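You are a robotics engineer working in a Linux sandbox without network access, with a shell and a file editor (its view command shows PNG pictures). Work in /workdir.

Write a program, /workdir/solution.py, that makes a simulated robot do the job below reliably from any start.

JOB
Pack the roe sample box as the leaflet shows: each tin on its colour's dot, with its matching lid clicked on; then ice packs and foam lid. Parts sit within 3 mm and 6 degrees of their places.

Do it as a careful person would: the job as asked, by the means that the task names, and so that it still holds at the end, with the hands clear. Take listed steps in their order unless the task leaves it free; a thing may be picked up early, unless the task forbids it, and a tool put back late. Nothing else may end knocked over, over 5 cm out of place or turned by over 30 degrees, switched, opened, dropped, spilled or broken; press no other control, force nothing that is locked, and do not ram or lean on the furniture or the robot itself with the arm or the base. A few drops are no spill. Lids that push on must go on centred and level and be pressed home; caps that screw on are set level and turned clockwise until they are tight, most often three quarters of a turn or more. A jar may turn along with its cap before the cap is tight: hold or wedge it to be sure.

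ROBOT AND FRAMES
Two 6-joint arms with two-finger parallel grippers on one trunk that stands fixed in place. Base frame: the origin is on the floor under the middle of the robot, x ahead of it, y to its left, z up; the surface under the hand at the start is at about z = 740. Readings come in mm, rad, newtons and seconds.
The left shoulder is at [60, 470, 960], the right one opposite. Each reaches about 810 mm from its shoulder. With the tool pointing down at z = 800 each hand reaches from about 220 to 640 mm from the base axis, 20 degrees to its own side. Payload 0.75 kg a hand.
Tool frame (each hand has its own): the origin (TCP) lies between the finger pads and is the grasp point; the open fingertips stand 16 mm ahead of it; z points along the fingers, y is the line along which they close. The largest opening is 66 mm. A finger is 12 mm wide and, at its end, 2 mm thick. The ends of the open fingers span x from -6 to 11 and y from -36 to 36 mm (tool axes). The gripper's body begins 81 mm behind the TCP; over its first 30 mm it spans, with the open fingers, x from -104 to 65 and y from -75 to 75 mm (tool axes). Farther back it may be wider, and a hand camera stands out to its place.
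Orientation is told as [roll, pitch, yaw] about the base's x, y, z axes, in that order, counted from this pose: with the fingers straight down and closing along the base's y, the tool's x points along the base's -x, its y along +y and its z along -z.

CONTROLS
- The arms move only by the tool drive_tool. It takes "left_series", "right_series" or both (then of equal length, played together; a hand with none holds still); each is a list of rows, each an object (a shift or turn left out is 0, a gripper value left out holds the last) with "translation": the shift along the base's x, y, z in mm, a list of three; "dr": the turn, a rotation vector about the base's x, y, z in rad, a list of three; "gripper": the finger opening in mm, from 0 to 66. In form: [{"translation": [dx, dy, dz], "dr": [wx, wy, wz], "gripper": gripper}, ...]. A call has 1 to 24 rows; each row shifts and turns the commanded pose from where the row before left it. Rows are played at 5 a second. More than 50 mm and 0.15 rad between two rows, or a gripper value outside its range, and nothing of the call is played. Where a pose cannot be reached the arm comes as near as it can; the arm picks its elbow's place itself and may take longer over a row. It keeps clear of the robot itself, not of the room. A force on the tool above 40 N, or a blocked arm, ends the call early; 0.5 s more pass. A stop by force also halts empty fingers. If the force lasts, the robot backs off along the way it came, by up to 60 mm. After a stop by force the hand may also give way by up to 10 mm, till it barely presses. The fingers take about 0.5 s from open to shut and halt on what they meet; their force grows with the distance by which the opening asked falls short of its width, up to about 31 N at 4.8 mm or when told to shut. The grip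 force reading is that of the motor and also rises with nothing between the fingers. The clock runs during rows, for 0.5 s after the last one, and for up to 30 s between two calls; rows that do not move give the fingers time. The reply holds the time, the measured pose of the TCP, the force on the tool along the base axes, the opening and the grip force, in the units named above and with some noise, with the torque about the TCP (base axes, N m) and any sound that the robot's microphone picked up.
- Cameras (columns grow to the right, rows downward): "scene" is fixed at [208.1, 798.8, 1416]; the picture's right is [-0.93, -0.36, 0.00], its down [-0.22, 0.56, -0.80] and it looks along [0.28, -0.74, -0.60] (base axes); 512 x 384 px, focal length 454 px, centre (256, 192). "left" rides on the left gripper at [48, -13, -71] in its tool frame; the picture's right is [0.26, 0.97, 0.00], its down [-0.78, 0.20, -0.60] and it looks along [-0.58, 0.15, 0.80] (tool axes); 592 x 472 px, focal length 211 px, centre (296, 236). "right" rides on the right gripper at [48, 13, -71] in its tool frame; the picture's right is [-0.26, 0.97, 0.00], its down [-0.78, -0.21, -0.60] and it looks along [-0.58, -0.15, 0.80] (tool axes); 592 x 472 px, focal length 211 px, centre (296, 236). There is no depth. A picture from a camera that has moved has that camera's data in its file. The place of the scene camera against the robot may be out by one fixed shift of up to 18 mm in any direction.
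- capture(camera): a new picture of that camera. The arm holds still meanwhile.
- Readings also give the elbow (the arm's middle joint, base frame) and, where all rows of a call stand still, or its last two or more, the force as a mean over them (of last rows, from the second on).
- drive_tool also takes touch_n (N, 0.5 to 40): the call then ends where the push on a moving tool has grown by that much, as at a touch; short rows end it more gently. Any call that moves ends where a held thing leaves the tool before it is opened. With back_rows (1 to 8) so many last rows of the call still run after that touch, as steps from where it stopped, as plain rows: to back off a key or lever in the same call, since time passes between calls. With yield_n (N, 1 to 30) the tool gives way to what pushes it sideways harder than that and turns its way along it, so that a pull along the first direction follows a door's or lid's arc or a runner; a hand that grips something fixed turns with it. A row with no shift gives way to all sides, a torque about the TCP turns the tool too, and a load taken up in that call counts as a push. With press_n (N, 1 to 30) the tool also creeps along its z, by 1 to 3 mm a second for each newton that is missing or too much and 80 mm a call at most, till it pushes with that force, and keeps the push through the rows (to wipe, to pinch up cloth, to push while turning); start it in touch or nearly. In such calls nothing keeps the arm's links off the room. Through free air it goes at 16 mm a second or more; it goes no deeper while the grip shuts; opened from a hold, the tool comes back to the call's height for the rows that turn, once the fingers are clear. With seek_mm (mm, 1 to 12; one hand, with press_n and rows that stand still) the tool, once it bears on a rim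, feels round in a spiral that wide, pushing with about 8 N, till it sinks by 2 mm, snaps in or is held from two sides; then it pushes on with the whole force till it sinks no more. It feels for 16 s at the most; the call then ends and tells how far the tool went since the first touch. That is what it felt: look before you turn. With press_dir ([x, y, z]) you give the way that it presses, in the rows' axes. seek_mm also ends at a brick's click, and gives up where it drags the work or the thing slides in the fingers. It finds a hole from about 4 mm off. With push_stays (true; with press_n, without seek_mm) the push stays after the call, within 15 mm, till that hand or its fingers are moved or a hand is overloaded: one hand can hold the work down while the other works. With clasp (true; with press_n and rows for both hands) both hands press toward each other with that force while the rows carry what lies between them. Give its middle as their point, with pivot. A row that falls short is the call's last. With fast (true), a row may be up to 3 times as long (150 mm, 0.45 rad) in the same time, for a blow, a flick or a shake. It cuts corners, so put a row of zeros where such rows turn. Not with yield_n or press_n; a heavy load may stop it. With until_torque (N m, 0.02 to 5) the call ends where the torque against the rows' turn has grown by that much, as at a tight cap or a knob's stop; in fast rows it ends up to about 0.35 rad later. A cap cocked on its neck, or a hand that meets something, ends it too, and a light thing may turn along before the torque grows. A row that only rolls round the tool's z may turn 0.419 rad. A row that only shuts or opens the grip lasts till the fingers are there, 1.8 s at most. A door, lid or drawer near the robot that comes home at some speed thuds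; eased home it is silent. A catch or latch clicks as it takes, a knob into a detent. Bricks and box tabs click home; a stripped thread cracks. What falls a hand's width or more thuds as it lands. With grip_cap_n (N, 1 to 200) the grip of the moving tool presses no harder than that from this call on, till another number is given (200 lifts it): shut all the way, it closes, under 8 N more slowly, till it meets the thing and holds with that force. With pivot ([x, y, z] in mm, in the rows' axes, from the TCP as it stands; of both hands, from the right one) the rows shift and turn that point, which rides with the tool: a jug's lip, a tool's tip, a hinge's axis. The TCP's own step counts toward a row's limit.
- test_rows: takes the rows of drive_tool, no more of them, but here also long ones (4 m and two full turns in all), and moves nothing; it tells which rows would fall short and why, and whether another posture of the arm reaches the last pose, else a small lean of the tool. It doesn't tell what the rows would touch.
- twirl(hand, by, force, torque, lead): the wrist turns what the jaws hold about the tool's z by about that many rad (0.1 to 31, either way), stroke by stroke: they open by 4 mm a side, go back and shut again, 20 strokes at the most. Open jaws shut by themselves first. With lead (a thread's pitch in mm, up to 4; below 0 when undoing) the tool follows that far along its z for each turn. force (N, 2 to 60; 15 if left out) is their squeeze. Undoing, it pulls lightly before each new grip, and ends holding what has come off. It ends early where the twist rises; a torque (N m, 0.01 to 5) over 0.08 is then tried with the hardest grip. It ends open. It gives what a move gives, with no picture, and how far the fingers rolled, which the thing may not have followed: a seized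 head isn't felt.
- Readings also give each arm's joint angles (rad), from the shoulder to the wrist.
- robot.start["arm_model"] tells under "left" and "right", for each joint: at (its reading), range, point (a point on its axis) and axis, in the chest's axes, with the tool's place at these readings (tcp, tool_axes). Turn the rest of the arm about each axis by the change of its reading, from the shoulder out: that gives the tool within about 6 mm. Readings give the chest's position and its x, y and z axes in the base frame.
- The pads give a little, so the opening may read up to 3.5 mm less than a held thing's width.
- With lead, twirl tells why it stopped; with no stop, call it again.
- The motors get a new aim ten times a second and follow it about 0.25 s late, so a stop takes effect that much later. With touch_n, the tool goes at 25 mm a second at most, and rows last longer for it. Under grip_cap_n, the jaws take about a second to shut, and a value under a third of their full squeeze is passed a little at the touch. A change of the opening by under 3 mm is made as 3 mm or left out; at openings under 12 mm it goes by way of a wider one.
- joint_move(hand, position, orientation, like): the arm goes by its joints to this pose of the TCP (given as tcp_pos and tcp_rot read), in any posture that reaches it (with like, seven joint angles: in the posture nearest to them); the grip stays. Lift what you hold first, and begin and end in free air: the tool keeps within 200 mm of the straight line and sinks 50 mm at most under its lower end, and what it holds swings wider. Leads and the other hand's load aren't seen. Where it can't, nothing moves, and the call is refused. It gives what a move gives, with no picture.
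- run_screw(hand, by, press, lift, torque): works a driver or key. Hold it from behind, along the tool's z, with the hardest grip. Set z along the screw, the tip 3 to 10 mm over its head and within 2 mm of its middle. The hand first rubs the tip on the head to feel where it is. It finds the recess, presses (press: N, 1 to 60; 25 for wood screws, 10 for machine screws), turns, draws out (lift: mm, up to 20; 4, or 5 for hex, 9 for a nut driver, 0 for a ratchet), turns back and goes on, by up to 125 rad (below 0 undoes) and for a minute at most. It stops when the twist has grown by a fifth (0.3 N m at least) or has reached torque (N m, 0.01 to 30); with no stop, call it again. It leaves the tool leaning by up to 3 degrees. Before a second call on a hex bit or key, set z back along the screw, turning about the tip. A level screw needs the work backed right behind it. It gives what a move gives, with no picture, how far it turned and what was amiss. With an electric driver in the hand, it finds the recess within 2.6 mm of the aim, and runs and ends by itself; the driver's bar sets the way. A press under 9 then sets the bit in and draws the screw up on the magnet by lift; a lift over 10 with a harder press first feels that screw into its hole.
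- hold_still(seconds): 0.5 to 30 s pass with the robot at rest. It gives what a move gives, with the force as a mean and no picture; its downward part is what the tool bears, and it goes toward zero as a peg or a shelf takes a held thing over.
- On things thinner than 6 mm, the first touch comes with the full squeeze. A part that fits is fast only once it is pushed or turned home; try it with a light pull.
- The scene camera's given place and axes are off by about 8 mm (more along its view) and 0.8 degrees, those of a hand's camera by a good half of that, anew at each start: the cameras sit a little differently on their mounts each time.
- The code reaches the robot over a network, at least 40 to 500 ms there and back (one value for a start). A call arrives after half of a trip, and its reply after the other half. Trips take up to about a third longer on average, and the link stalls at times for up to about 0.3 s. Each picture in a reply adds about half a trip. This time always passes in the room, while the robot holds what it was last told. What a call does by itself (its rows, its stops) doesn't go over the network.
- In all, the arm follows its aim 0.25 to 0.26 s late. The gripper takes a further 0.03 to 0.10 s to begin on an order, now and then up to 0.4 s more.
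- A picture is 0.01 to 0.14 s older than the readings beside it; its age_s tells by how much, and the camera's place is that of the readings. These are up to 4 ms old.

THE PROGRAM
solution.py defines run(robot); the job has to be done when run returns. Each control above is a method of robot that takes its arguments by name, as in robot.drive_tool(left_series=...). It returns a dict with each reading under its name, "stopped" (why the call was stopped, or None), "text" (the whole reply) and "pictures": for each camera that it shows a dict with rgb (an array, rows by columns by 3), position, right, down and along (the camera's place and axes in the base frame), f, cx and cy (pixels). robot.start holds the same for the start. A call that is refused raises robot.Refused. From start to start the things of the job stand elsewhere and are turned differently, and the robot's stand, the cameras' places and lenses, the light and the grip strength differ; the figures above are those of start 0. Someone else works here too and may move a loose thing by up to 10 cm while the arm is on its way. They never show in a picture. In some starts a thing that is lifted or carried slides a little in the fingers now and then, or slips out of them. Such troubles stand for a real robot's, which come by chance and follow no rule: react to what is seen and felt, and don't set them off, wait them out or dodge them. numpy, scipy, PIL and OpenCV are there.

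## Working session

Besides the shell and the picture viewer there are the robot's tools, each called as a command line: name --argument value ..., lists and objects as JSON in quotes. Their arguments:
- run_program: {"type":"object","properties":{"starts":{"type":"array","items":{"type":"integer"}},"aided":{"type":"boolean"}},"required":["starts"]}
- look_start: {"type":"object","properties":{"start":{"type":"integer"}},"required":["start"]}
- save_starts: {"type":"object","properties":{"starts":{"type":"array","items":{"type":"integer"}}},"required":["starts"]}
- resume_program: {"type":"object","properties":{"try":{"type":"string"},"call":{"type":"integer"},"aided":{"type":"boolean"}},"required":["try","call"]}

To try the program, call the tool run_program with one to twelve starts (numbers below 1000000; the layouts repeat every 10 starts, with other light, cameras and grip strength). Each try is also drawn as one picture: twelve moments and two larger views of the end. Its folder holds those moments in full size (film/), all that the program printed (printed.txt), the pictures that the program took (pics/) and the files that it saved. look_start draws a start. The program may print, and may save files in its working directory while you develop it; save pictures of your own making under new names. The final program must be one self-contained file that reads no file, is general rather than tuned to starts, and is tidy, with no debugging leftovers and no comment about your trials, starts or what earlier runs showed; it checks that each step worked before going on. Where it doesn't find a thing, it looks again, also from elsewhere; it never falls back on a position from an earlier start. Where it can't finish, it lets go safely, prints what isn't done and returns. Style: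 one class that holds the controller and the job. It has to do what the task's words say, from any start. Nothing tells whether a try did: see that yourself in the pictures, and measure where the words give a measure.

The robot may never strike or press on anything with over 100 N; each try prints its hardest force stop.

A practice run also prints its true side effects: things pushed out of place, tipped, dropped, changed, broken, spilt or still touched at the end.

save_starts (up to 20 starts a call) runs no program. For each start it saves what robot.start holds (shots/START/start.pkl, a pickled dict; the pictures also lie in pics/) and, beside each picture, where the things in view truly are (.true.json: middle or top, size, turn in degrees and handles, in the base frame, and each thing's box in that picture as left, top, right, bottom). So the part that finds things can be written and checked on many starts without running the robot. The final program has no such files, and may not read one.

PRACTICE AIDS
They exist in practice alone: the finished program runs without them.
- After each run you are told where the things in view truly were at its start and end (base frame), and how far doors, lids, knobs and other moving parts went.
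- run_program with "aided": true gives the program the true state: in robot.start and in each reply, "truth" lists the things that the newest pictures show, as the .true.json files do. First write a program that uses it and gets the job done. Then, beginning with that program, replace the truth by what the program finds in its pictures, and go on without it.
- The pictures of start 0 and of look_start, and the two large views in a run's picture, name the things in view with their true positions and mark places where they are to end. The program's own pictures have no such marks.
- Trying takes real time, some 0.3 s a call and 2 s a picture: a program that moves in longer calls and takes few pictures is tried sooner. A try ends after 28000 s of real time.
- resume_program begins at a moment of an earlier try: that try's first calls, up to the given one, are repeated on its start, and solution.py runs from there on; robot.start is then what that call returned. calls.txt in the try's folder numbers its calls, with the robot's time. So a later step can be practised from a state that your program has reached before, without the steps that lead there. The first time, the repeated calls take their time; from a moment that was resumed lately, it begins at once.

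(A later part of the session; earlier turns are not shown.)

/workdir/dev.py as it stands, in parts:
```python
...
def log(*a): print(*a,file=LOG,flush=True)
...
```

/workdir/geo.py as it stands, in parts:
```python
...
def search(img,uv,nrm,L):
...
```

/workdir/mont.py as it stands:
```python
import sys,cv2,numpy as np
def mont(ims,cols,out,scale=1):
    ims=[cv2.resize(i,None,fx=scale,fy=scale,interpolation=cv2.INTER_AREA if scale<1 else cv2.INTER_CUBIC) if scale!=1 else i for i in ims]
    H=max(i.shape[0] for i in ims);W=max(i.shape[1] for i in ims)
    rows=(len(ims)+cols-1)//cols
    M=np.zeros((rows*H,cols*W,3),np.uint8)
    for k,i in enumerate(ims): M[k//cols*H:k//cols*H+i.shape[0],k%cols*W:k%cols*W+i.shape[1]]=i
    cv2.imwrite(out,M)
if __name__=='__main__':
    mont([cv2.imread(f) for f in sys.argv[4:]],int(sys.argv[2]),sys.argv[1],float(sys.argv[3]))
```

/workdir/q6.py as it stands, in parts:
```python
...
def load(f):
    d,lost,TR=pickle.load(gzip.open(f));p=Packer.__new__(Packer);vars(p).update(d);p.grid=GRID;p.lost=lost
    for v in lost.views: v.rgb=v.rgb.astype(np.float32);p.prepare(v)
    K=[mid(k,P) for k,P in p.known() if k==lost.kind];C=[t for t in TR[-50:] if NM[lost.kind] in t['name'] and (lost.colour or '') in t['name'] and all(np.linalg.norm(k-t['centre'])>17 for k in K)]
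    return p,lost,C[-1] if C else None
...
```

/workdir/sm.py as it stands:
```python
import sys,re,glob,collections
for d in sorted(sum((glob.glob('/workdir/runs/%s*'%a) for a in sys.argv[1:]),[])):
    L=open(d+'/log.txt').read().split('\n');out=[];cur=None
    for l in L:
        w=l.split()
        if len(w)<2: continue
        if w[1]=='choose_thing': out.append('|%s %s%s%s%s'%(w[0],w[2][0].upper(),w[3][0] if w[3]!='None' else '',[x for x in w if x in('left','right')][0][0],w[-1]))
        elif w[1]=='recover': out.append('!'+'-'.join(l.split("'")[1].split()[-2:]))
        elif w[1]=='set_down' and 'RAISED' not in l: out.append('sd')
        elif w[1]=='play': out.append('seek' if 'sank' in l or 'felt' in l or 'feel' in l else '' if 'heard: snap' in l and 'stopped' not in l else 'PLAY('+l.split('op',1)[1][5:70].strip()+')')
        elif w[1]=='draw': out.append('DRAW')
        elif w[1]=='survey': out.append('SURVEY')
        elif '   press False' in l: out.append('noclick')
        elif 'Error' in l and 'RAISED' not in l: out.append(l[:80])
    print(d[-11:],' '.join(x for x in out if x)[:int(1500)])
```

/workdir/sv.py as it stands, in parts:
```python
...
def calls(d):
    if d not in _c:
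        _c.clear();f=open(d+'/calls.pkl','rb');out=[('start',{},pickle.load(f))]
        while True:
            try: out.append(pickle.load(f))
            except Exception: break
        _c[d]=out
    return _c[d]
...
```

```bash
cd /workdir; python3 sm.py 044 | cut -c1-900; grep -n "flipped" runs/044_start75/log.txt | head -3; awk '$1>=455' runs/044_start75/log.txt | cut -c1-170 | head -40
```

```text
044_start72 SURVEY |77 Tol20 |107 Tol35 |135 Tbl45 sd |158 Tbr20 |189 Tbl45 |220 Tyl15 sd |240 Tyr15 |270 Tyl15 sd |291 Tyr25 |321 Lol25 |359 Lbr40 !go-in !go-in !go-in sd |425 Lbr25 |462 Lol40 |501 Lbl45 |542 Lyl15 sd |564 Lyr15 |603 Lyl15 sd |626 Lyr30 |665 Pr15 |696 Pl30 sd |720 Pl25 |751 Cr40
044_start73 SURVEY |78 Tol10 |108 Tol25 |138 Tbl20 |168 Tyr35 |198 Tbl40 |227 Tyl25 |257 Lol10 |293 Lol25 |330 Lbl15 |367 Lbl30 |407 Lyl45 |444 Lyl30 |480 Pr10 |513 Pl36 DRAW |538 Pl25 sd |561 Pl15 |591 Cr40
044_start74 SURVEY |79 Tyr5 |110 Tor15 |138 Tbr25 |167 Tor25 |195 Tyl15 sd |217 Tyr0 |247 Tbl25 sd |269 Tbr0 |300 Lbr0 |338 Lyr10 |376 Lor0 |413 Lyr30 |452 Lbr45 |492 Lol15 sd |515 Lor5 |556 Pr0 |587 Pr0 |618 Cr5
044_start75 SURVEY |77 Tol20 sd |98 Tor15 |128 Tyl20 sd |149 Tyr10 |178 Tyl15 sd |199 Tyr15 |229 Tol20 sd |250 Tor30 |282 Tbl30 sd |303 Tbr10 |333 Tbl35 sd |355 Tbr20 seek |386 Lbr15 |424 Lor40 |460 Lor45 !go-in !go-in sd !flipped-over sd !flipped-over sd !flipped-over sd !flipped-over sd !flipped-over sd !flipped-over sd !flipped-over sd !flipped-over sd !flipped-over sd !flipped-over sd !flipped-over sd !flipped-over sd !flipped-over sd !flipped-over sd !flipped-over sd !flipped-over sd !flipped-over sd !flipped-over sd !flipped-over sd !flipped-over sd !flipped-over sd sd sd sd
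044_start76 SURVEY |77 Tol20 |106 Tol40 !been-seen |118 Tol40 |147 Tbl45 |176 Tyl20 sd |196 Tyr25 |226 Tyl20 sd |248 Tyr15 |277 Tbl15 sd |298 Tbr25 |330 Lol25 |369 Lol40 |407 Lbl35 |443 Lbl45 !been-seen |458 Lbl45 |496 Lyl15 sd |520 Lyr15 |558 Lyl45 sd |582 Lyr30 |620 Pr15 |651 Pl25 |686 Cr25
044_start77 SURVEY |77 Tol20 !been-seen |90 Tol20 |120 Tol35 |148 Tbl40 |177 Tbl50 |206 Tyl20 sd |227 Tyr10 |256 Tyl15 sd |277 Tyr20 |307 Lol20 |345 Lol30 |382 Lbl40 !go-in |434 Lbl40 |472 Lyl15 sd |494 Lyr10 |534 Lyl15 sd |556 Lyr15 |594 Pr5 |625 Pl20 |656 Cr35
044_start78 SURVEY |77 Tol35 |106 Tol20 |136 Tbl15 sd |157 Tbr25 |188 Tyl15 sd |210 Tyr20 |241 Tyl25 sd |262 Tyr20 |292 Tbl50 sd |315 Tbr20 |347 Lbr10 |385 Lor35 |422 Lol30 |464 Lyl15 sd !the-fingers |487 Lyr10 |526 Lyl15 sd |548 Lyr15 |586 Lbl15 sd |609 Lbr20 |648 Pr0 |679 Pl26 |713 Cr30
044_start79 SURVEY |77 Tor35 |109 Tyl15 sd |131 Tyr25 |160 Tol25 sd |181 Tor25 seek |213 Tbl25 sd |234 Tbr30 |264 Tbl30 sd |286 Tbr25 |317 Tyl45 sd |339 Tyr0 |370 Lor20 |407 Lbr25 |447 Lyl20 sd |469 Lyr5 |507 Lbl15 sd |530 Lbr10 |569 Lol15 sd |593 Lor30 |632 Lyl15 sd |654 Lyr15 |692 Pr0 |724 Pr25 |756 Cr20
044_start80 SURVEY |77 Tor15 |106 Tol35 seek !go-in !go-in sd |169 Tor25 seek !go-in |221 Tyr45 seek |253 Tyl20 sd |275 Tyr0 |307 Tbl15 sd |329 Tbr5 |360 Tbl25 sd |382 Tbr20 |413 Lyr20 !been-seen |429 Lyr0 |468 Lbr10 |506 Lol30 |544 Lol40 |581 Lbl45 sd |603 Lbr20 |639 Lyl15 sd |661 Lyr10 !go-in |715 Pr0 |748 Pl25 |781 Cr15
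044_start81 SURVEY |78 Tyr0 |108 Tbr30 |137 Tol45 sd |161 Tor10 |192 Tol45 sd |214 Tor20 seek !go-in |264 Tyl15 sd |285 Tyr5 |315 Tbl30 sd |336 Tbr0 !the-fingers |368 Tbr0 |396 Lbr20 |434 Lol40 !go-in sd |471 Lor15 |511 Lbr50 !the-way |519 Lbr45 |556 Lyl20 !been-seen |571 Lyl15 sd |592 Lyr5 |633 Lyl15 sd |656 Lyr5 |696 Lol15 sd |720 Lor25 !go-in |773 Pr0 |806 Pr25 !the-fingers !the-way sd |911 Cr10
326:506 set_down RAISED RuntimeError('the wrist flipped over')
327:506 recover RuntimeError('the wrist flipped over')
330:508 set_down RAISED RuntimeError('the wrist flipped over')
457   creep [-3.8 -4.5 27.8] F[11.  5.  9.] op0.0  
458   play F[ 8.  1. 17.] op0.0  heard: snap
458   creep [-6.3 -5.6 25.7] F[ 8.  1. 17.] op0.0  heard: snap
459   creep [-3.1 -5.4 28.8] F[-12.  -7.   3.] op0.0  
460   press clicked
460 pick 
460   choose_thing lid orange [450.  79.] right cost 8.8 tilt 45
460 approach right hold 45 op 66 cost 8.8
464   learn lid 0.91/125/0.91 sur 1.2 step [-0.6 -0.1  1.7  0.1  0.1 -0.2]
466   learn lid 0.89/133/1.00 sur 1.1 step [-0.5 -0.   0.9 -0.   0.2  0.3]
468   learn lid 0.84/126/1.00 sur 0.6 step [-0.1  0.   0.4  0.1  0.1 -0.1]
472   lower True [-1.9  0.2 -1.1  0.7 -0.8  0.7] F[ -9. -17.   8.] op65.9  
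473   pick held [ 3.5  0.  17.9] op 51.5
473 insert lid [-70. -35.] right
475   align True box 0.84/89 cont 0.65/151 held 0.66/85 rel(rad,tan,z) [ 15.3 -19.3  52.3] lean 0.8 yaw 89.5 inhand [ 3.  -0.1 18.1] 
477   align True box 0.94/95 cont 0.71/141 held 0.75/94 rel(rad,tan,z) [ 6.6 -5.1 39.9] lean 0.1 yaw 89.8 inhand [ 3.1 -0.1 17.9] 
478   sink [-0.8  1.9  6.7  0.4 -0.1 -0.1] F[4. 5. 0.] op51.5  
479   sink [ 1.2 -0.   5.2  0.7 -0.5 -0.1] F[-0.  1.  4.] op51.5  
480   sink [ 1.5 -1.9  1.9  0.7 -1.  -0.3] F[1. 1. 5.] op51.5  
481   align True box 0.92/79 cont 0.70/104 held 0.61/77 rel(rad,tan,z) [ 2.6 -4.5 24. ] lean 1.9 yaw 89.8 inhand [ 3.3 -0.3 16.7] 
482   sink [ 0.2 -0.6 -0.3 -0.1 -2.  -0.3] F[1. 2. 5.] op51.5  
483   sink [-0.4  0.  -0.2 -0.1 -2.  -0.3] F[1. 2. 4.] op51.5  
484   sink [ 0.8 -0.5 -0.8 -0.1 -2.  -0.4] F[0. 1. 4.] op51.5  
485   align True box 0.96/54 cont 0.56/46 held 0.71/93 rel(rad,tan,z) [ 2.  -1.9 10.4] lean 1.3 yaw 89.7 inhand [ 2.8 -0.2 18.3] 
486   sink [ 2.1  0.3  6.   0.6 -1.7 -0.7] F[-0.  0.  8.] op51.5  
487   sink [ 2.9  0.7  4.5  1.1 -2.3 -0.9] F[0. 1. 9.] op51.5  
487   enter_seat False lean 2.5
487   insert False
487 recover RuntimeError('it did not go in')
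487 insert lid [-70. -35.] right
489   align True box 0.86/72 cont 0.73/112 held 0.63/79 rel(rad,tan,z) [ 2.8 -8.  42.4] lean 4.7 yaw -52.7 inhand [ 4.8 -0.5 15.2] 
493   align False box 0.27/23 cont 0.31/37 held 0.69/87 rel(rad,tan,z) [ 2.3 -4.8 53.4] lean 1.6 yaw -13.3 inhand [ 4.5 -0.2 15.8] 
496   align False box 0.36/19 cont 0.26/29 held 0.76/94 rel(rad,tan,z) [  6.3 -10.1  40.9] lean 0.7 yaw 15.1 inhand [ 4.8 -0.4 15.3] 
497   sink [ 2.6 -0.9  3.6  0.4  0.4  0.3] F[2. 0. 3.] op51.5  
498   sink [ 0.8 -0.3 -0.8  0.5  0.5  0.1] F[3. 0. 3.] op51.5  
499   sink [ 0.3 -0.3  0.1  0.5  0.4  0. ] F[3. 1. 4.] op51.5  
500   align False box 0.25/10 cont 0.28/28 held 0.66/83 rel(rad,tan,z) [ 2.2 -4.7 21.7] lean 0.3 yaw 15.0 inhand [ 4.9 -0.4 15.3] 
501   sink [-0.7 -0.4 -0.3  0.3  0.1 -0.1] F[1. 0. 3.] op51.5  
502   sink [ 0.4 -0.3  1.   0.3  0.2 -0.3] F[ 0. -0.  5.] op51.5  
503   sink [ 1.7  0.9  3.7  0.7  0.4 -0.8] F[4. 0. 7.] op51.5  
```

```bash
cd /workdir && awk '$1>=503 && $1<=512' runs/044_start75/log.txt | cut -c1-170 | head -20; cat > /tmp/j.py <<'EOF'
import pickle,sys,numpy as np,glob
np.set_printoptions(suppress=True,linewidth=200,precision=2)
d=glob.glob('/workdir/runs/%s*'%sys.argv[1])[0];a,b=int(sys.argv[2]),int(sys.argv[3]);h=sys.argv[4]
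f=open(d+'/calls.pkl','rb');pickle.load(f);n=0
while n<b:
    name,k,r=pickle.load(f);n+=1
    if n>=a and name!='capture':
        rows=k.get(h+'_series',[])
        print(n,name,len(rows),np.array(r[h+'_joint angles']),np.array(r[h+'_tcp_pos']),np.array(r[h+'_tcp_rot']),(r['stopped'] or '')[:60], 'rot',np.sum([x.get('dr',[0,0,0]) for x in rows] or [[0,0,0]],0))
EOF
python3 /tmp/j.py 044_start75 472 512 right; grep -n "joint_move" runs/044_start75/calls.txt | head -3
```

```text
503   sink [ 1.7  0.9  3.7  0.7  0.4 -0.8] F[4. 0. 7.] op51.5  
504   align False box 0.27/8 cont 0.18/16 held 0.71/89 rel(rad,tan,z) [ 1.9 -2.2 15.5] lean 0.6 yaw 14.2 inhand [ 5.1 -0.5 15.1] 
504   insert False
504 recover RuntimeError('it did not go in')
504 set_down 
504   choose_spot [448.49  78.23]
506 set_down RAISED RuntimeError('the wrist flipped over')
506 recover RuntimeError('the wrist flipped over')
506 set_down 
506   choose_spot [448.49  78.23]
508 set_down RAISED RuntimeError('the wrist flipped over')
508 recover RuntimeError('the wrist flipped over')
508 set_down 
508   choose_spot [448.49  78.23]
510 set_down RAISED RuntimeError('the wrist flipped over')
510 recover RuntimeError('the wrist flipped over')
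510 set_down 
510   choose_spot [448.49  78.23]
512 set_down RAISED RuntimeError('the wrist flipped over')
512 recover RuntimeError('the wrist flipped over')
472 drive_tool 1 [ 1.14  1.11  0.    0.94 -0.99  0.69  1.44] [433.8  89.6 765.3] [-0.03 -0.84  0.39]  rot [0 0 0]
473 drive_tool 2 [ 1.14  1.12  0.    0.93 -0.98  0.69  1.43] [437.1  88.9 765.2] [-0.03 -0.84  0.38]  rot [0 0 0]
474 drive_tool 13 [ 0.91  0.74  0.    1.36 -1.02  0.71  1.5 ] [518.2 -64.9 853.8] [-0.05 -0.82  0.13]  rot [ 0.   -0.   -0.27]
476 drive_tool 5 [ 0.94  0.74  0.    1.42 -1.09  0.69  1.61] [501.3 -59.  840.9] [-0.04 -0.84  0.12]  rot [-0.    0.    0.02]
478 drive_tool 2 [ 0.94  0.74  0.    1.42 -1.11  0.68  1.63] [501.2 -58.4 840.3] [-0.02 -0.84  0.12]  rot [0 0 0]
479 drive_tool 3 [ 0.94  0.75  0.    1.44 -1.14  0.67  1.68] [500.3 -59.9 832.4] [-0.02 -0.84  0.11]  rot [0 0 0]
480 drive_tool 2 [ 0.94  0.76  0.    1.45 -1.18  0.66  1.73] [498.1 -61.3 823.7] [-0.02 -0.85  0.11]  rot [0 0 0]
482 drive_tool 2 [ 0.95  0.78  0.    1.46 -1.2   0.66  1.75] [495.5 -59.7 817.1] [-0.02 -0.85  0.11]  rot [0 0 0]
483 drive_tool 1 [ 0.95  0.78  0.    1.46 -1.21  0.66  1.76] [493.5 -58.9 814.1] [-0.02 -0.85  0.11]  rot [0 0 0]
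484 drive_tool 1 [ 0.95  0.79  0.    1.46 -1.22  0.65  1.78] [493.4 -59.2 810.4] [-0.02 -0.85  0.11]  rot [0 0 0]
486 drive_tool 2 [ 0.95  0.79  0.    1.46 -1.24  0.65  1.8 ] [493.  -58.6 809.9] [-0.01 -0.86  0.1 ]  rot [0 0 0]
487 drive_tool 2 [ 0.95  0.79  0.    1.47 -1.26  0.65  1.84] [493.4 -58.1 808.1] [ 0.   -0.87  0.09]  rot [0 0 0]
488 drive_tool 21 [ 0.75  0.6   0.    1.68 -1.06  0.03  1.  ] [499.3 -69.7 843. ] [-0.09 -0.84  0.83]  rot [-0.18 -0.    1.78]
490 drive_tool 24 [ 0.73  0.6   0.    1.71 -0.98  0.03  0.88] [500.7 -81.2 837. ] [-0.13 -0.81  0.88]  rot [-0.03  0.    0.43]
491 drive_tool 24 [ 0.59  0.63  0.    1.63 -1.87 -0.41  1.44] [503.4 -82.5 843.6] [-0.09 -0.83  1.25]  rot [0.01 0.02 0.47]
492 drive_tool 13 [ 0.53  0.69  0.    1.51 -1.98 -0.65  1.36] [505.6 -84.1 841.3] [-0.08 -0.84  1.47]  rot [0.01 0.01 0.23]
494 drive_tool 24 [ 0.45  0.95  0.    1.06 -2.21 -1.15  1.28] [515.7 -84.9 824.4] [-0.06 -0.84  1.92]  rot [-0.    0.    0.47]
495 drive_tool 2 [ 0.45  0.97  0.    1.03 -2.22 -1.18  1.28] [516.5 -85.7 824.5] [-0.07 -0.84  1.95]  rot [-0.    0.    0.02]
497 drive_tool 2 [ 0.45  0.97  0.    1.04 -2.21 -1.17  1.26] [515.9 -85.8 819.9] [-0.07 -0.84  1.96]  rot [0 0 0]
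498 drive_tool 2 [ 0.46  0.98  0.    1.06 -2.2  -1.14  1.24] [511.7 -84.8 809.4] [-0.07 -0.84  1.96]  rot [0 0 0]
499 drive_tool 1 [ 0.46  0.98  0.    1.08 -2.19 -1.13  1.23] [509.2 -84.4 805.3] [-0.07 -0.84  1.96]  rot [0 0 0]
501 drive_tool 1 [ 0.46  0.98  0.    1.09 -2.19 -1.12  1.22] [506.6 -84.1 801. ] [-0.07 -0.84  1.95]  rot [0 0 0]
502 drive_tool 1 [ 0.46  0.98  0.    1.09 -2.18 -1.12  1.22] [506.6 -83.7 799.3] [-0.07 -0.84  1.95]  rot [0 0 0]
503 drive_tool 1 [ 0.46  0.98  0.    1.1  -2.17 -1.11  1.21] [506.7 -82.3 798.9] [-0.07 -0.85  1.94]  rot [0 0 0]
505 drive_tool 20 [ 0.87  0.71  0.    1.51 -1.87 -0.03  1.75] [468.6  19.6 844.1] [-0.14 -0.91  1.07]  rot [ 0.14 -0.02 -1.54]
506 drive_tool 7 [ 0.86  0.6   0.    1.46 -2.95 -0.14  2.83] [475.6  20.7 910.4] [-0.15 -0.92  1.07]  rot [ 0.04 -0.02  0.01]
507 drive_tool 10 [ 0.87  0.6   0.    1.46 -3.07 -0.13  2.97] [472.7  26.4 914.4] [-0.14 -0.94  1.05]  rot [ 0.03  0.03 -0.61]
508 drive_tool 7 [ 0.87  0.51  0.    1.4  -3.05 -0.27  2.95] [474.3  24.6 977.2] [-0.13 -0.95  1.05]  rot [ 0.01 -0.02 -0.01]
509 drive_tool 11 [ 0.87  0.51  0.    1.39 -3.06 -0.29  2.95] [474.6  24.6 979.8] [-0.14 -0.95  1.06]  rot [ 0.    0.04 -0.6 ]
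510 drive_tool 7 [ 0.86  0.46  0.    1.26 -3.05 -0.45  2.94] [ 478.2   25.1 1049.5] [-0.14 -0.97  1.07]  rot [ 0.01 -0.02 -0.01]
511 drive_tool 12 [ 0.86  0.45  0.    1.26 -3.05 -0.45  2.94] [ 478.1   25.3 1051.5] [-0.14 -0.98  1.07]  rot [-0.01  0.05 -0.61]
512 drive_tool 7 [ 0.85  0.43  0.    1.04 -3.06 -0.66  2.96] [ 480.9   22.2 1130.8] [-0.14 -1.01  1.07]  rot [ 0.01 -0.01 -0.01]
```

```bash
cd /workdir && for s in 72 77 80 81; do echo == $s; grep -B5 "insert False" runs/044_start$s/log.txt | grep -v "^--" | cut -c1-150; done | head -90; echo; cat runs/044_start*/log.txt | awk '/ insert (lid|tin|pack|cover)/{k=$3} /enter_seat/{print k,$3,$5}' | grep lid | sort -k3 -n | tail -8
```

```text
== 72
384   sink [-0.   0.1  1.1 -0.8  0.2  0.3] F[5. 3. 3.] op50.8  
385   align True box 0.64/29 cont 0.79/60 held 0.73/91 rel(rad,tan,z) [ 0.6 -0.5 12.6] lean 0.9 yaw -44.8 inhand [ 5.  -0.1 17.6] 
386   sink [ 1.1  0.4  6.9 -0.4 -0.3 -0. ] F[2. 1. 6.] op50.8  
387   sink [ 1.9  1.4  6.6  0.1 -0.8 -0.2] F[2. 2. 9.] op50.8  
387   enter_seat False lean 0.8
387   insert False
398   sink [ 0.5  0.6  2.4 -0.3 -0.2 -0.3] F[-13. -10.   3.] op50.8  
399   align True box 0.74/34 cont 0.78/64 held 0.65/81 rel(rad,tan,z) [-0.2 -0.6 13.9] lean 0.4 yaw -45.4 inhand [ 5.2  0.1 17.4] 
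400   sink [ 1.5  1.   7.2 -0.1 -0.5 -0.4] F[-8. -5.  8.] op50.8  
401   sink [ 3.6  2.2  6.7  0.6 -1.3 -0.5] F[-1.  1. 10.] op51.1  
401   enter_seat False lean 1.4
401   insert False
412   sink [-1.1  0.1 -0.4 -0.7  0.4 -0.3] F[-4. -3.  5.] op50.8  
413   align True box 0.87/39 cont 0.75/56 held 0.70/85 rel(rad,tan,z) [ 2.2  1.1 11. ] lean 0.9 yaw -45.4 inhand [ 6.1 -0.2 16.1] 
414   sink [ 0.4  2.1  7.4  0.3  0.2 -0.2] F[-3. -1.  9.] op50.8  
415   sink [ 2.   2.7  6.9  0.8 -0.4  0. ] F[ 0. -0. 11.] op50.8  
415   enter_seat False lean 0.9
415   insert False
== 77
404   sink [-0.4 -0.3  0.1 -0.7 -1.   0.1] F[ 2. -3.  5.] op51.5  
405   sink [-0.7  0.9 -0.7 -0.7 -0.9  0.2] F[ 2. -2.  4.] op51.5  
406   align True box 0.90/43 cont 0.79/80 held 0.81/108 rel(rad,tan,z) [-1.4 -0.2 11.1] lean 1.0 yaw 45.3 inhand [ 4.5 -0.  19.7] 
407   sink [-1.   0.9  0.2 -0.6 -0.9  0.2] F[-9. 11.  6.] op51.5  
408   enter_seat False lean 7.2
408   insert False
== 80
135   play F[-6.  8.  2.] op44.4 stopped in row 3 (left hand): it sank and bears again, or is held from two sides; the comm 
136   sink [ 0.4 -0.2  6.1 -1.7 -2.6  0.1] F[-0.  1.  5.] op44.4  
137   sink [ 0.4 -1.2  5.9 -2.  -2.7  0. ] F[-14.  14.  11.] op44.4  
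138   sink [ 0.4 -1.4  5.7 -2.2 -3.  -0. ] F[-13.  16.  15.] op44.4  
138   enter_seat False lean 3.7
138   insert False
155   sink [-18.8  11.7  -0.8   0.8   0.8   0.8] F[ 14. -18.  -1.] op44.4  
156   align True box 0.76/132 cont 0.77/37 held 0.87/80 rel(rad,tan,z) [-22.4  -6.6  12. ] lean 0.2 yaw 45.8 inhand [ 3.3  0.1 35.6] 
157   sink [-16.5   9.9  14.3  -0.   -0.2   0.7] F[-13.  14.   1.] op44.4  
158   sink [-15.7   9.8  13.1  -0.1  -0.3   0.7] F[-13.  15.   0.] op44.4  
159   enter_seat False lean 2.5
159   insert False
199   play F[-5. -4.  4.] op44.6 stopped in row 3 (right hand): it sank and bears again, or is held from two sides; the com 
200   sink [ 0.4  0.4  7.3  1.9 -1.5 -0.1] F[-0. -0.  8.] op44.6  
201   sink [ 1.2  0.7  7.6  2.1 -1.9  0.1] F[-9. -8. 15.] op44.6  
202   sink [ 2.6  2.4  8.   2.8 -2.5  0.1] F[-12. -11.  18.] op44.6  
202   enter_seat False lean 3.7
202   insert False
686   sink [ 1.5  0.1  0.9 -0.5  0.7  0.2] F[-14.  -8.   1.] op51.5  
687   align True box 0.78/62 cont 0.95/52 held 0.97/124 rel(rad,tan,z) [ 1.7 -0.9 12.2] lean 0.7 yaw -59.9 inhand [ 0.1 -0.1 18.7] 
688   sink [ 4.   1.7  7.3 -0.1  0.1  0.1] F[1. 1. 7.] op51.5  
689   sink [ 4.9  2.5  4.1  0.5 -0.8 -0.1] F[ 9.  5. 11.] op51.5  
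689   enter_seat False lean 0.9
689   insert False
== 81
243   play F[4. 3. 1.] op44.6 stopped in row 3 (right hand): it sank and bears again, or is held from two sides; the com 
244   sink [ 0.1  0.3  4.3  1.2 -0.   0. ] F[-0. -0.  4.] op44.6  
245   sink [ 0.4  0.6  4.4  1.4 -0.2  0. ] F[-6. -5.  8.] op44.6  
246   sink [ 0.3  0.6  4.3  1.6 -0.2 -0.1] F[-3. -3. 14.] op44.6  
246   enter_seat False lean 1.6
246   insert False
458   sink [ 0.6 -1.1  2.8 -0.1  0.   0.1] F[-1.  1.  4.] op51.5  
459   align True box 0.84/51 cont 0.80/61 held 0.81/105 rel(rad,tan,z) [-0.1 -0.3 13.7] lean 0.1 yaw 45.1 inhand [ 3.5  0.  19. ] 
460   sink [ 0.9 -1.5  5.5 -0.3 -0.2  0.1] F[-4.  7.  7.] op51.5  
461   sink [ 1.4 -1.5  1.4 -0.9 -0.5  0.3] F[ 4. -6.  6.] op51.5  
462   enter_seat False lean 9.7
462   insert False
743   sink [-0.2 -1.2 -1.5 -0.3  0.3 -0.1] F[-2. -3.  5.] op51.5  
744   align True box 0.86/51 cont 0.80/65 held 0.86/109 rel(rad,tan,z) [-1.  -0.6 10.6] lean 0.5 yaw -45.1 inhand [ 1.1 -0.1 18.2] 
745   sink [ 0.7  0.6  6.2  0.1  0.1 -0.2] F[-7. -7. 11.] op51.5  
746   sink [ 1.9  3.   3.8  0.6 -0.5 -0.2] F[-6. -4. 10.] op51.5  
746   enter_seat False lean 0.8
746   insert False

lid False 2.5
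lid True 3.1
lid True 4.3
lid True 4.7
lid True 5.0
lid True 5.7
lid False 7.2
lid False 9.7
```

```bash
cd /workdir && python3 - <<'EOF'
import glob,re
for d in sorted(glob.glob('runs/02[15]_*')+glob.glob('runs/031_*')):
    try: L=open(d+'/log.txt').read().split('\n')
    except: continue
    kind=None;buf=[]
    for l in L:
        w=l.split()
        if len(w)>2 and w[1]=='insert' and w[2] in('lid','tin','pack','cover'): kind=w[2];buf=[];seek=False
        if kind:
            if ' play ' in l and ('sank' in l or 'felt' in l or 'feel' in l): seek=True
            if ' sink ' in l: buf.append(re.search(r'\[(.*?)\]',l).group(1).split()[2])
            if ' play ' in l: buf.append('SEEK')
            if len(w)>2 and w[1]=='insert' and w[2] in('True','False'):
                if kind=='lid' and (seek or w[2]=='False'): print(d[5:],w[0],w[2],buf[-6:])
                kind=None
EOF
sed -n '/^138/,/^169/p' runs/044_start80/log.txt | cut -c1-160 | head -40; python3 /tmp/j.py 044_start80 136 165 left
```

```text
025_start53 474 True ['1.6', '-1.5', '8.3', '8.1', 'SEEK', '2.3']
025_start54 490 False ['0.4', '4.6', '3.4', '5.2', '4.6', '4.3']
031_start66 422 False ['-0.9', '5.4', '1.1', '4.4', '4.3', '4.1']
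031_start66 496 True ['-0.1', '5.4', '7.5', '6.', 'SEEK', '1.8']
031_start71 467 False ['7.', '9.', '5.9', '6.', '6.', '5.7']
138   sink [ 0.4 -1.4  5.7 -2.2 -3.  -0. ] F[-13.  16.  15.] op44.4  
138   enter_seat False lean 3.7
138   insert False
138 recover RuntimeError('it did not go in')
138 insert tin [-70.  35.] left
140   align True box 0.93/301 cont 0.52/12 held 0.79/71 rel(rad,tan,z) [  5.1 -10.7  38.6] lean 15.8 yaw 44.8 inhand [ 4.4 -0.3 34.3] 
142   align True box 0.96/324 cont 0.90/19 held 0.74/73 rel(rad,tan,z) [ 4.6 -8.7 49.5] lean 6.6 yaw 45.0 inhand [ 4.4 -0.2 34.2] 
144   align True box 0.84/158 cont 0.82/36 held 0.85/77 rel(rad,tan,z) [-25.7  -9.6  21.3] lean 1.6 yaw 45.5 inhand [ 4.4 -0.1 34.4] 
146   align True box 0.82/155 cont 0.89/39 held 0.82/76 rel(rad,tan,z) [-26.1  -9.4  21.4] lean 1.7 yaw 45.5 inhand [ 4.4 -0.  34.4] 
148   align True box 0.83/148 cont 0.89/39 held 0.83/77 rel(rad,tan,z) [-26.2  -7.5  15.3] lean 1.2 yaw 45.8 inhand [ 3.3  0.  35.6] 
149   sink [-19.3  18.6 -18.4   0.8   0.7   0.9] F[-3.  3. -0.] op44.4  
150   sink [-18.8  15.4  -9.4   0.5   0.4   0.7] F[ 5. -6.  0.] op44.4  
151   sink [-18.8  13.3  -1.5   0.4   0.3   0.8] F[-12.  14.   1.] op44.4  
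152   align True box 0.84/165 cont 0.92/44 held 0.89/81 rel(rad,tan,z) [-24.4  -8.5  22.2] lean 1.2 yaw 45.8 inhand [ 4.3  0.1 34.5] 
153   sink [-18.7  13.1   3.4   1.    0.7   0.7] F[-12.  13.   1.] op44.4  
154   sink [-18.4  12.7   6.5   1.    0.6   0.7] F[-8.  9.  2.] op44.4  
155   sink [-18.8  11.7  -0.8   0.8   0.8   0.8] F[ 14. -18.  -1.] op44.4  
156   align True box 0.76/132 cont 0.77/37 held 0.87/80 rel(rad,tan,z) [-22.4  -6.6  12. ] lean 0.2 yaw 45.8 inhand [ 3.3  0.1 35.6] 
157   sink [-16.5   9.9  14.3  -0.   -0.2   0.7] F[-13.  14.   1.] op44.4  
158   sink [-15.7   9.8  13.1  -0.1  -0.3   0.7] F[-13.  15.   0.] op44.4  
159   enter_seat False lean 2.5
159   insert False
159 recover RuntimeError('it did not go in')
159 set_down 
159   choose_spot [330.   0.]
164   sink [-0.6  0.2 -1.4 -0.1 -0.4  0.3] F[ 1. -0.  4.] op44.4  
165   sink [-0.6  0.2  1.7 -0.2 -0.4  0.3] F[-5.  7.  7.] op44.4  
166   sink [ 0.8 -2.1  5.4 -0.6 -0.7  0.4] F[-7. 12. 14.] op44.4  
169 pick 
136 drive_tool 1 [ 0.87  0.98  0.    1.03 -0.24  0.45  0.19] [515.9 -34.8 795.4] [ 0.12 -0.69 -0.9 ]  rot [0 0 0]
137 drive_tool 2 [ 0.87  0.98  0.    1.03 -0.24  0.45  0.19] [516.2 -35.8 795.2] [ 0.12 -0.69 -0.9 ]  rot [0 0 0]
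138 drive_tool 1 [ 0.87  0.99  0.    1.03 -0.24  0.44  0.2 ] [516.3 -37.1 794.9] [ 0.12 -0.7  -0.9 ]  rot [0 0 0]
139 drive_tool 6 [ 0.87  0.98  0.    0.89 -0.13  0.67  0.07] [512.6 -42.3 826. ] [ 0.1  -0.61 -0.91]  rot [ 0.03  0.03 -0.03]
141 drive_tool 15 [ 0.87  1.23  0.    0.29 -0.1   1.17  0.03] [520.1 -42.  838.1] [ 0.1  -0.45 -0.88]  rot [0.2  0.19 0.05]
143 drive_tool 7 [ 0.86  1.24  0.    0.34 -0.09  1.26  0.04] [503.9 -23.  810.7] [ 0.08 -0.31 -0.85]  rot [0.09 0.1  0.01]
145 drive_tool 7 [ 0.86  1.24  0.    0.33 -0.09  1.26  0.03] [503.7 -22.7 810.7] [ 0.08 -0.3  -0.85]  rot [-0.04 -0.03 -0.  ]
147 drive_tool 7 [ 0.86  1.23  0.    0.37 -0.09  1.24  0.04] [503.5 -20.9 803.4] [ 0.08 -0.3  -0.85]  rot [-0.02 -0.02 -0.  ]
149 drive_tool 6 [ 0.86  1.23  0.    0.36 -0.09  1.25  0.04] [503.4 -21.7 805.6] [ 0.08 -0.3  -0.85]  rot [0 0 0]
150 drive_tool 5 [ 0.86  1.23  0.    0.35 -0.09  1.25  0.04] [504.5 -22.8 808.6] [ 0.08 -0.31 -0.85]  rot [0 0 0]
151 drive_tool 5 [ 0.86  1.23  0.    0.34 -0.09  1.25  0.04] [505.  -23.3 811.5] [ 0.08 -0.31 -0.85]  rot [0 0 0]
153 drive_tool 5 [ 0.86  1.25  0.    0.32 -0.09  1.26  0.04] [506.2 -23.2 811.8] [ 0.08 -0.32 -0.85]  rot [0 0 0]
154 drive_tool 4 [ 0.86  1.25  0.    0.32 -0.09  1.26  0.04] [506.8 -22.7 811.9] [ 0.08 -0.32 -0.85]  rot [0 0 0]
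155 drive_tool 5 [ 0.86  1.24  0.    0.37 -0.08  1.22  0.04] [506.7 -22.7 801.6] [ 0.07 -0.32 -0.85]  rot [0 0 0]
157 drive_tool 4 [ 0.86  1.24  0.    0.35 -0.08  1.23  0.04] [508.  -23.6 809. ] [ 0.08 -0.33 -0.85]  rot [0 0 0]
158 drive_tool 4 [ 0.86  1.25  0.    0.33 -0.08  1.24  0.03] [508.8 -23.6 807.8] [ 0.08 -0.33 -0.85]  rot [0 0 0]
159 drive_tool 3 [ 0.86  1.19  0.    0.48 -0.09  1.11  0.04] [510.5 -26.3 801.3] [ 0.08 -0.36 -0.85]  rot [0 0 0]
160 drive_tool 12 [ 1.08  0.58  0.    1.48 -0.07  0.81 -0.01] [320.8   2.4 849.3] [ 0.07 -0.28 -1.14]  rot [ 0.02  0.02 -0.3 ]
161 drive_tool 2 [ 1.06  0.57  0.    1.5  -0.05  0.76 -0.04] [328.8   3.1 846.1] [ 0.07 -0.31 -1.15]  rot [-0.02 -0.01 -0.  ]
163 drive_tool 9 [ 1.07  0.66  0.    1.55 -0.05  0.58 -0.03] [325.6  -1.9 794.9] [ 0.06 -0.35 -1.15]  rot [-0.03  0.01 -0.01]
164 drive_tool 3 [ 1.07  0.69  0.    1.56 -0.05  0.54 -0.03] [324.5  -1.  778. ] [ 0.05 -0.35 -1.15]  rot [0 0 0]
165 drive_tool 1 [ 1.07  0.69  0.    1.56 -0.05  0.54 -0.03] [324.4  -0.9 776. ] [ 0.05 -0.35 -1.15]  rot [0 0 0]
```

```bash
cd /workdir && cat rec.py; cat h2.py | head -40; diff keep/src_031/b_things.py src/b_things.py; diff keep/src_031/f_job.py src/f_job.py | head -120
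```

```text
import pickle,sys,cv2,numpy as np,glob
from mont import mont
def load(d):
    d=glob.glob('/workdir/runs/%s*'%d)[0] if not d.startswith('/') else d
    f=open(d+'/calls.pkl','rb');out=[('start',{},pickle.load(f))]
    while True:
        try: n,k,r=pickle.load(f)
        except Exception: return out
        for p in r['pictures'].values(): p['rgb']=cv2.imdecode(p['rgb'],1)
        out.append((n,k,r))
if __name__=='__main__':
    C=load(sys.argv[1]);ims=[]
    for n in map(int,sys.argv[4:]):
        while C[n][0]!='capture': n-=1
        im=np.ascontiguousarray(list(C[n][2]['pictures'].values())[0]['rgb'][:340,60:520,::-1] if sys.argv[3][0]=='c' else list(C[n][2]['pictures'].values())[0]['rgb'][...,::-1]);cv2.putText(im,str(n),(4,20),0,.7,(255,0,255),2);ims.append(im)
    mont(ims,int(sys.argv[2]),'/workdir/v/a.png',float(sys.argv[3].lstrip('c')))
from t5 import *
H=pickle.load(open('/tmp/held.pkl','rb'))
def setup(h,guess):
    p=Packer.__new__(Packer);p.mount=h['mount'];v=Record(**h['v'],backdrop=None);v.rgb=cv2.imdecode(h['png'],1).astype(np.float32)*h['bal'][v.hand]
    tool=v.camera@inverse(p.mount[v.hand]);p.held=Record(hand=v.hand,kind=h['kind'],pose=inverse(tool)@guess);return p,v,tool
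def one(i):
    h=H[i];rng=np.random.default_rng(i);p,v,tool=setup(h,h['pose']);res=[]
    for k in range(3):
        down,pitch=(0,0) if k==0 else (rng.uniform(2,8),rng.uniform(-.15,.15)) if k==1 else (rng.uniform(-3,5),rng.choice([-1,1])*rng.uniform(.15,.33))
        if h['kind'] not in ROUND: pitch*=.6
        c=carry(tool,[0,0,12]);G=pose(c+[0,0,down],Rotation.from_rotvec(tool[:3,1]*pitch).as_matrix())@pose(-c)@h['pose']
        p,v,tool=setup(h,G);t0=time.time();ok=p.sight_held(v);e=np.linalg.norm(carry(tool@p.held.pose,p.rim(h['kind']))-carry(h['pose'],p.rim(h['kind'])),axis=1).max()
        res.append((0 if ok and e<(1.8 if h['kind'] in ROUND else 4) else 1 if not ok else 2,time.time()-t0))
    return res
if __name__=='__main__':
    from multiprocessing import Pool
    I=[i for i,h in enumerate(H) if h['share']>.64];R=Pool(2).map(one,I)
    for kind in('tin','lid','pack','cover'):
        A=np.array([r for i,r in zip(I,R) if H[i]['kind']==kind]);print(kind,len(A),'ok/none/wrong',[np.bincount(A[:,k,0].astype(int),minlength=3).tolist() for k in range(3)],A[...,1].mean(0))
    for h in H:
        if '040' in h['d'] and 230<h['n']<256:
            p,v,tool=setup(h,h['guess']);print(h['n'],p.sight_held(v),p.held.pose[:3,3],'lean %.1f'%np.degrees(lean(tool@p.held.pose)))
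139,145c139,148
<         guess, best = tool @ held.pose, Record(share=0.0, count=0)
<         along = 1.5 if held.kind in ROUND else 0.15
<         for slide, reaches in ((1, (4, 2, 1.5)), (2, (10, 6, 4, 2, 1.5)), (4, (24, 16, 8, 4, 2, 1.5))):
<             prior = play_about(guess, tool[:3, 3], [along * slide, 0.6, 1.5 * slide, 0.012, 0.04 * slide, 0.012])
<             fit = self.fit(view, held.kind, guess, prior, reaches)
<             if fit.count > 1.2 * best.count and fit.share > best.share + 0.15:
<                 best = fit
---
>         guess, along = tool @ held.pose, 1.5 if held.kind in ROUND else 0.15
> 
>         def attempt(play, reaches, slide=0, pitch=0):
>             prior = play_about(guess, tool[:3, 3], [along * play, 0.6, 1.5 * play, 0.012, 0.04 * play, 0.012])
>             start = raised(tool @ pose([0, 0, TIP], turn("y", pitch)) @ pose([0, 0, -TIP]) @ held.pose, -slide)
>             return self.fit(view, held.kind, guess, prior, reaches, start)
> 
>         near = attempt(1, (4, 2, 1.5))
>         fits = [attempt(4, (6, 4, 2, 1.5), slide, pitch) for slide in (-3, 0, 3, 6, 9) for pitch in (0, -0.1, 0.1, -0.22, 0.22)]
>         best = max([near] + fits, key=lambda one: one.share ** 3 * one.count * (1.4 if one is near else 1))
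67c67
<         if grasp.draw:
---
>         if grasp.draw is not None:
68a69,70
>             for view in self.look_round(thing.pose[:3, 3]):
>                 self.take_stock(view)
75c77
<     def draw(self, hand, thing, hold, length):
---
>     def draw(self, hand, thing, hold, shift):
80c82
<         bear, count = {"press_n": 4, "press_dir": [0, 0, -1]}, int(length / 8)
---
>         bear = {"press_n": 4, "press_dir": [0, 0, -1]}
82c84
<         self.play(hand, [{"translation": (-thing.pose[:3, 0] * length / count).tolist()}] * count + [{}], **bear)
---
>         self.glide(hand, pose(shift) @ self.tool(hand), stride=8, rest=1, **bear)
84,86c86
<         thing.pose, thing.weight = thing.pose @ pose([-length, 0, 0]), 0.01
<         for view in self.look_round(thing.pose[:3, 3]):
<             self.take_stock(view)
---
>         thing.pose, thing.weight = pose(shift) @ thing.pose, 0.01
119c119
<         """Stand the held thing on the table, where it can be taken in a better way."""
---
>         """Stand the held thing on the table, where it can be taken in a better way. The hand eases off before it opens."""
130c130,131
<         if not any(self.sink(raised(place, height)) > 3 for height in (4, -1, -5, -9, -13)):
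---
>         self.sink(raised(place, 4))
>         if not any(self.sink(raised(place, height)) > 3 for height in (-1, -5, -9, -13)):
132a134
>         self.creep(held.hand, [0, 0, 4])
170,175c172,178
<         for height in (22, 16, 11):
<             self.sink(level(height))
<         self.align()
<         for height in (7, 4, 1):
<             self.sink(level(height))
<         self.align()
---
>         seen = step.kind == "cover"
>         for heights in ((22, 16, 11), (7, 4, 1)):
>             for height in heights:
>                 self.sink(level(height))
>             seen |= self.align()
>         if not seen or step.kind in ROUND and lean(self.carrying()) > 0.065:
>             return False
177,179c180,191
<         if not any(self.sink(level(-7)) < 3.5 for _ in range(2)):
<             self.play(hand, [{}] * 3, press_n=6, seek_mm=4, press_dir=[0, 0, -1])
<         if self.carrying()[2, 3] > level(-3.5)[2, 3]:
---
>         return self.enter_seat(step, level(-7)) and (step.kind in ROUND or self.jiggle(step, seat))
> 
>     def enter_seat(self, step, inside):
>         """Go on to a pose 7 mm inside a seat, and then down to its floor. Gives whether the held thing got there.
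> 
>         A lid that has caught on its tin's rim is not pushed on, for it would wedge.
>         """
>         if not any(self.sink(inside) < 3.5 for _ in range(2)) and step.kind != "lid":
>             self.play(self.held.hand, [{}] * 3, press_n=6, seek_mm=4, press_dir=[0, 0, -1])
>         if self.carrying()[2, 3] > inside[2, 3] + 3.5:
>             return False
>         if step.kind == "lid" and self.sight_held(self.look(self.held.hand)) and lean(self.carrying()) > 0.1:
181,182c193,194
<         down = any(self.sink(raised(upright(self.carrying(), level(0)[2, 3]), -step.gate - 0.5)) < 3.5 for _ in range(3))
<         return down if step.kind in ROUND else self.jiggle(step, seat)
---
>         down = any(self.sink(upright(self.carrying(), inside[2, 3] + 6.5 - step.gate)) < 3.5 for _ in range(3))
>         return down or step.kind not in ROUND
```

```bash
cd /workdir && cat > /tmp/k.py <<'EOF'
import glob,re,sys,numpy as np
np.set_printoptions(suppress=True,precision=2)
for run in sys.argv[1:]:
    J={'lid':[],'tin':[]};FS={'lid':[],'tin':[]};Z={'lid':[],'tin':[]}
    for d in sorted(glob.glob('/workdir/runs/%s_*'%run)):
        L=open(d+'/log.txt').read().split('\n');kind=None
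        for l in L:
            w=l.split()
            if len(w)>2 and w[1]=='insert' and w[2] in('lid','tin','pack','cover'): kind=w[2];ih=[];after=[]
            if kind in J:
                if ' align ' in l: ih.append(np.array(re.search(r'inhand \[(.*?)\]',l).group(1).split(),float));after=[]
                if ' sink ' in l: after.append(np.array(re.search(r'\[(.*?)\]',l).group(1).split(),float)[:3])
                if len(w)>2 and w[1]=='insert' and w[2] in('True','False'):
                    if len(ih)>1: J[kind]+=list(np.linalg.norm(np.diff(ih,axis=0),axis=1))
                    if after: FS[kind].append(after[0][2]);Z[kind].append(after[1][2] if len(after)>1 and after[0][2]>=3.5 else after[0][2])
                    kind=None
    for k in J: print(run,k,len(FS[k]),'inhand jump pct50/90/97',np.percentile(J[k],[50,90,97]),'first sink>=3.5: %d'%(np.array(FS[k])>=3.5).sum(),'second too: %d'%(np.array(Z[k])>=3.5).sum())
EOF
python3 /tmp/k.py 021 025 031 044; python3 rec.py 044_start72 3 c1.0 385 399 413 && cp v/a.png v/b.png
```

```text
021 lid 60 inhand jump pct50/90/97 [0.14 0.37 0.64] first sink>=3.5: 13 second too: 0
021 tin 62 inhand jump pct50/90/97 [0.22 0.64 1.49] first sink>=3.5: 12 second too: 8
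025 lid 62 inhand jump pct50/90/97 [0.17 0.44 0.7 ] first sink>=3.5: 8 second too: 2
025 tin 64 inhand jump pct50/90/97 [0.22 0.63 1.07] first sink>=3.5: 14 second too: 8
031 lid 62 inhand jump pct50/90/97 [0.14 0.42 0.61] first sink>=3.5: 10 second too: 3
031 tin 60 inhand jump pct50/90/97 [0.22 0.88 1.58] first sink>=3.5: 11 second too: 5
044 lid 64 inhand jump pct50/90/97 [0.22 0.47 0.73] first sink>=3.5: 12 second too: 6
044 tin 64 inhand jump pct50/90/97 [0.22 0.71 1.49] first sink>=3.5: 15 second too: 7
```

View /workdir/v/b.png

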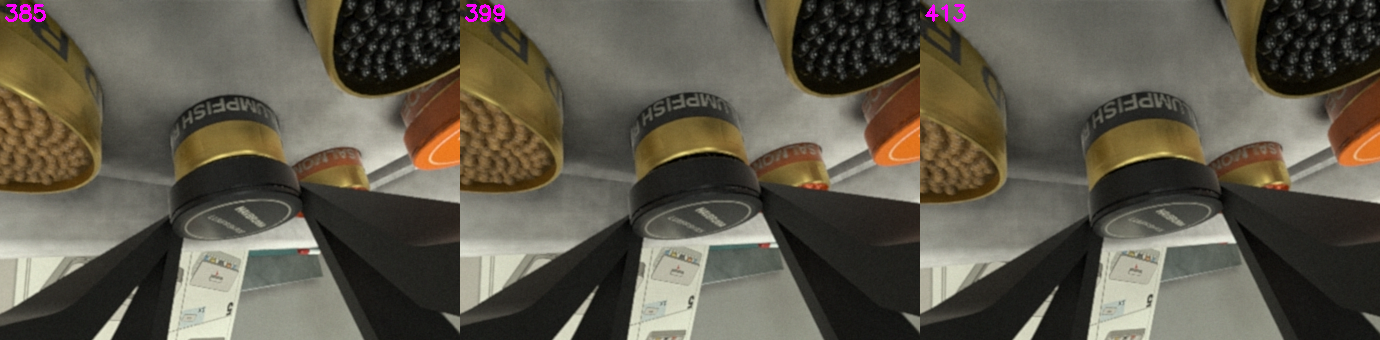

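```bash
cd /workdir && cat > solution.py <<'EOF'
import numpy as np
def wrap(a): return (a+np.pi)%(2*np.pi)-np.pi
def run(robot):
    r=robot.start
    print(r['right_joint angles'],r['right_tcp_pos'],r['right_opening'])
    def tryit(name,**k):
        global r
        try:
            o=robot.joint_move(hand='right',**k);print(name,'OK',o['right_joint angles'],o['stopped'],o['text'][:200]);return o
        except robot.Refused as e: print(name,'refused',str(e)[:500])
    *arm,roll,pitch,spin=r['right_joint angles']
    like=[*arm,wrap(roll+np.pi),-pitch,wrap(spin+np.pi)]
    o=tryit('same',position=r['right_tcp_pos'],orientation=r['right_tcp_rot'],like=like)
    if not o: o=tryit('floats',position=list(r['right_tcp_pos']),orientation=list(r['right_tcp_rot']),like=[float(x) for x in like])
    if not o: o=tryit('down',position=[400,-150,1000],orientation=[0,0,0.8],like=[0.8,0.5,0,1.2,0,1.4,0])
EOF
```

```text
(no output)
```

resume_program --try "044_start75" --call 506

```text
start 75: the program ran to its end; ended at 840 s after 3 calls; force stops 0; side effects: rb lid1 is still touched; picture: runs/045_start75/film.png
truly, at the start (base frame, mm): orange roe tin middle [554.0, 190.0, 757.0], turned -128.0 degrees; orange roe tin middle [552.0, 105.0, 757.0], turned 6.0 degrees; black roe tin middle [715.0, 213.0, 757.0], turned 118.0 degrees; black roe tin middle [633.0, 108.0, 757.0], turned -57.0 degrees; yellow roe tin middle [638.0, 297.0, 757.0], turned -99.0 degrees; yellow roe tin middle [553.0, 304.0, 757.0], turned -24.0 degrees; small ice pack middle [318.0, -94.0, 760.0], turned -83.0 degrees; small ice pack middle [397.0, -162.0, 760.0], turned 93.0 degrees; foam box lid middle [510.0, -538.0, 762.0], turned 159.0 degrees; orange tin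 lid middle [338.0, 179.0, 746.0], turned 107.0 degrees; orange tin lid middle [458.0, 73.0, 746.0], turned -51.0 degrees; black tin lid middle [446.0, 325.0, 746.0], turned 176.0 degrees; black tin lid middle [333.0, 31.0, 746.0], turned -32.0 degrees; yellow tin lid middle [355.0, 309.0, 746.0], turned -107.0 degrees; yellow tin lid middle [443.0, 161.0, 746.0], turned -14.0 degrees; foam sample box middle [545.0, -150.0, 771.0], turned -90.0 degrees
truly, at the end (base frame, mm): orange roe tin middle [509.0, -80.0, 771.0], turned -127.0 degrees; orange roe tin middle [580.0, -80.0, 771.0], turned -53.0 degrees; black roe tin middle [581.0, -149.0, 771.0], turned 119.0 degrees; black roe tin middle [510.0, -151.0, 771.0], turned -70.0 degrees; yellow roe tin middle [512.0, -220.0, 771.0], turned -113.0 degrees; yellow roe tin middle [582.0, -219.0, 771.0], turned -52.0 degrees; small ice pack middle [318.0, -94.0, 760.0], turned -83.0 degrees; small ice pack middle [397.0, -162.0, 760.0], turned 93.0 degrees; foam box lid middle [510.0, -538.0, 762.0], turned 159.0 degrees; orange tin lid middle [580.0, -80.0, 784.0], turned 79.0 degrees; orange tin lid middle [501.0, 20.0, 905.0], turned -16.0 degrees; black tin lid middle [446.0, 325.0, 746.0], turned 176.0 degrees; black tin lid middle [510.0, -151.0, 784.0], turned -62.0 degrees; yellow tin lid middle [355.0, 309.0, 746.0], turned -107.0 degrees; yellow tin lid middle [443.0, 161.0, 746.0], turned -14.0 degrees; foam sample box middle [545.0, -150.0, 771.0], turned -89.0 degrees
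[0.86, 0.604, 0.0, 1.464, -2.953, -0.143, 2.826] [475.7, 20.8, 910.4] 51.5
same refused it found no way there; nothing moved
floats refused it found no way there; nothing moved
down refused it found no way there; nothing moved
```

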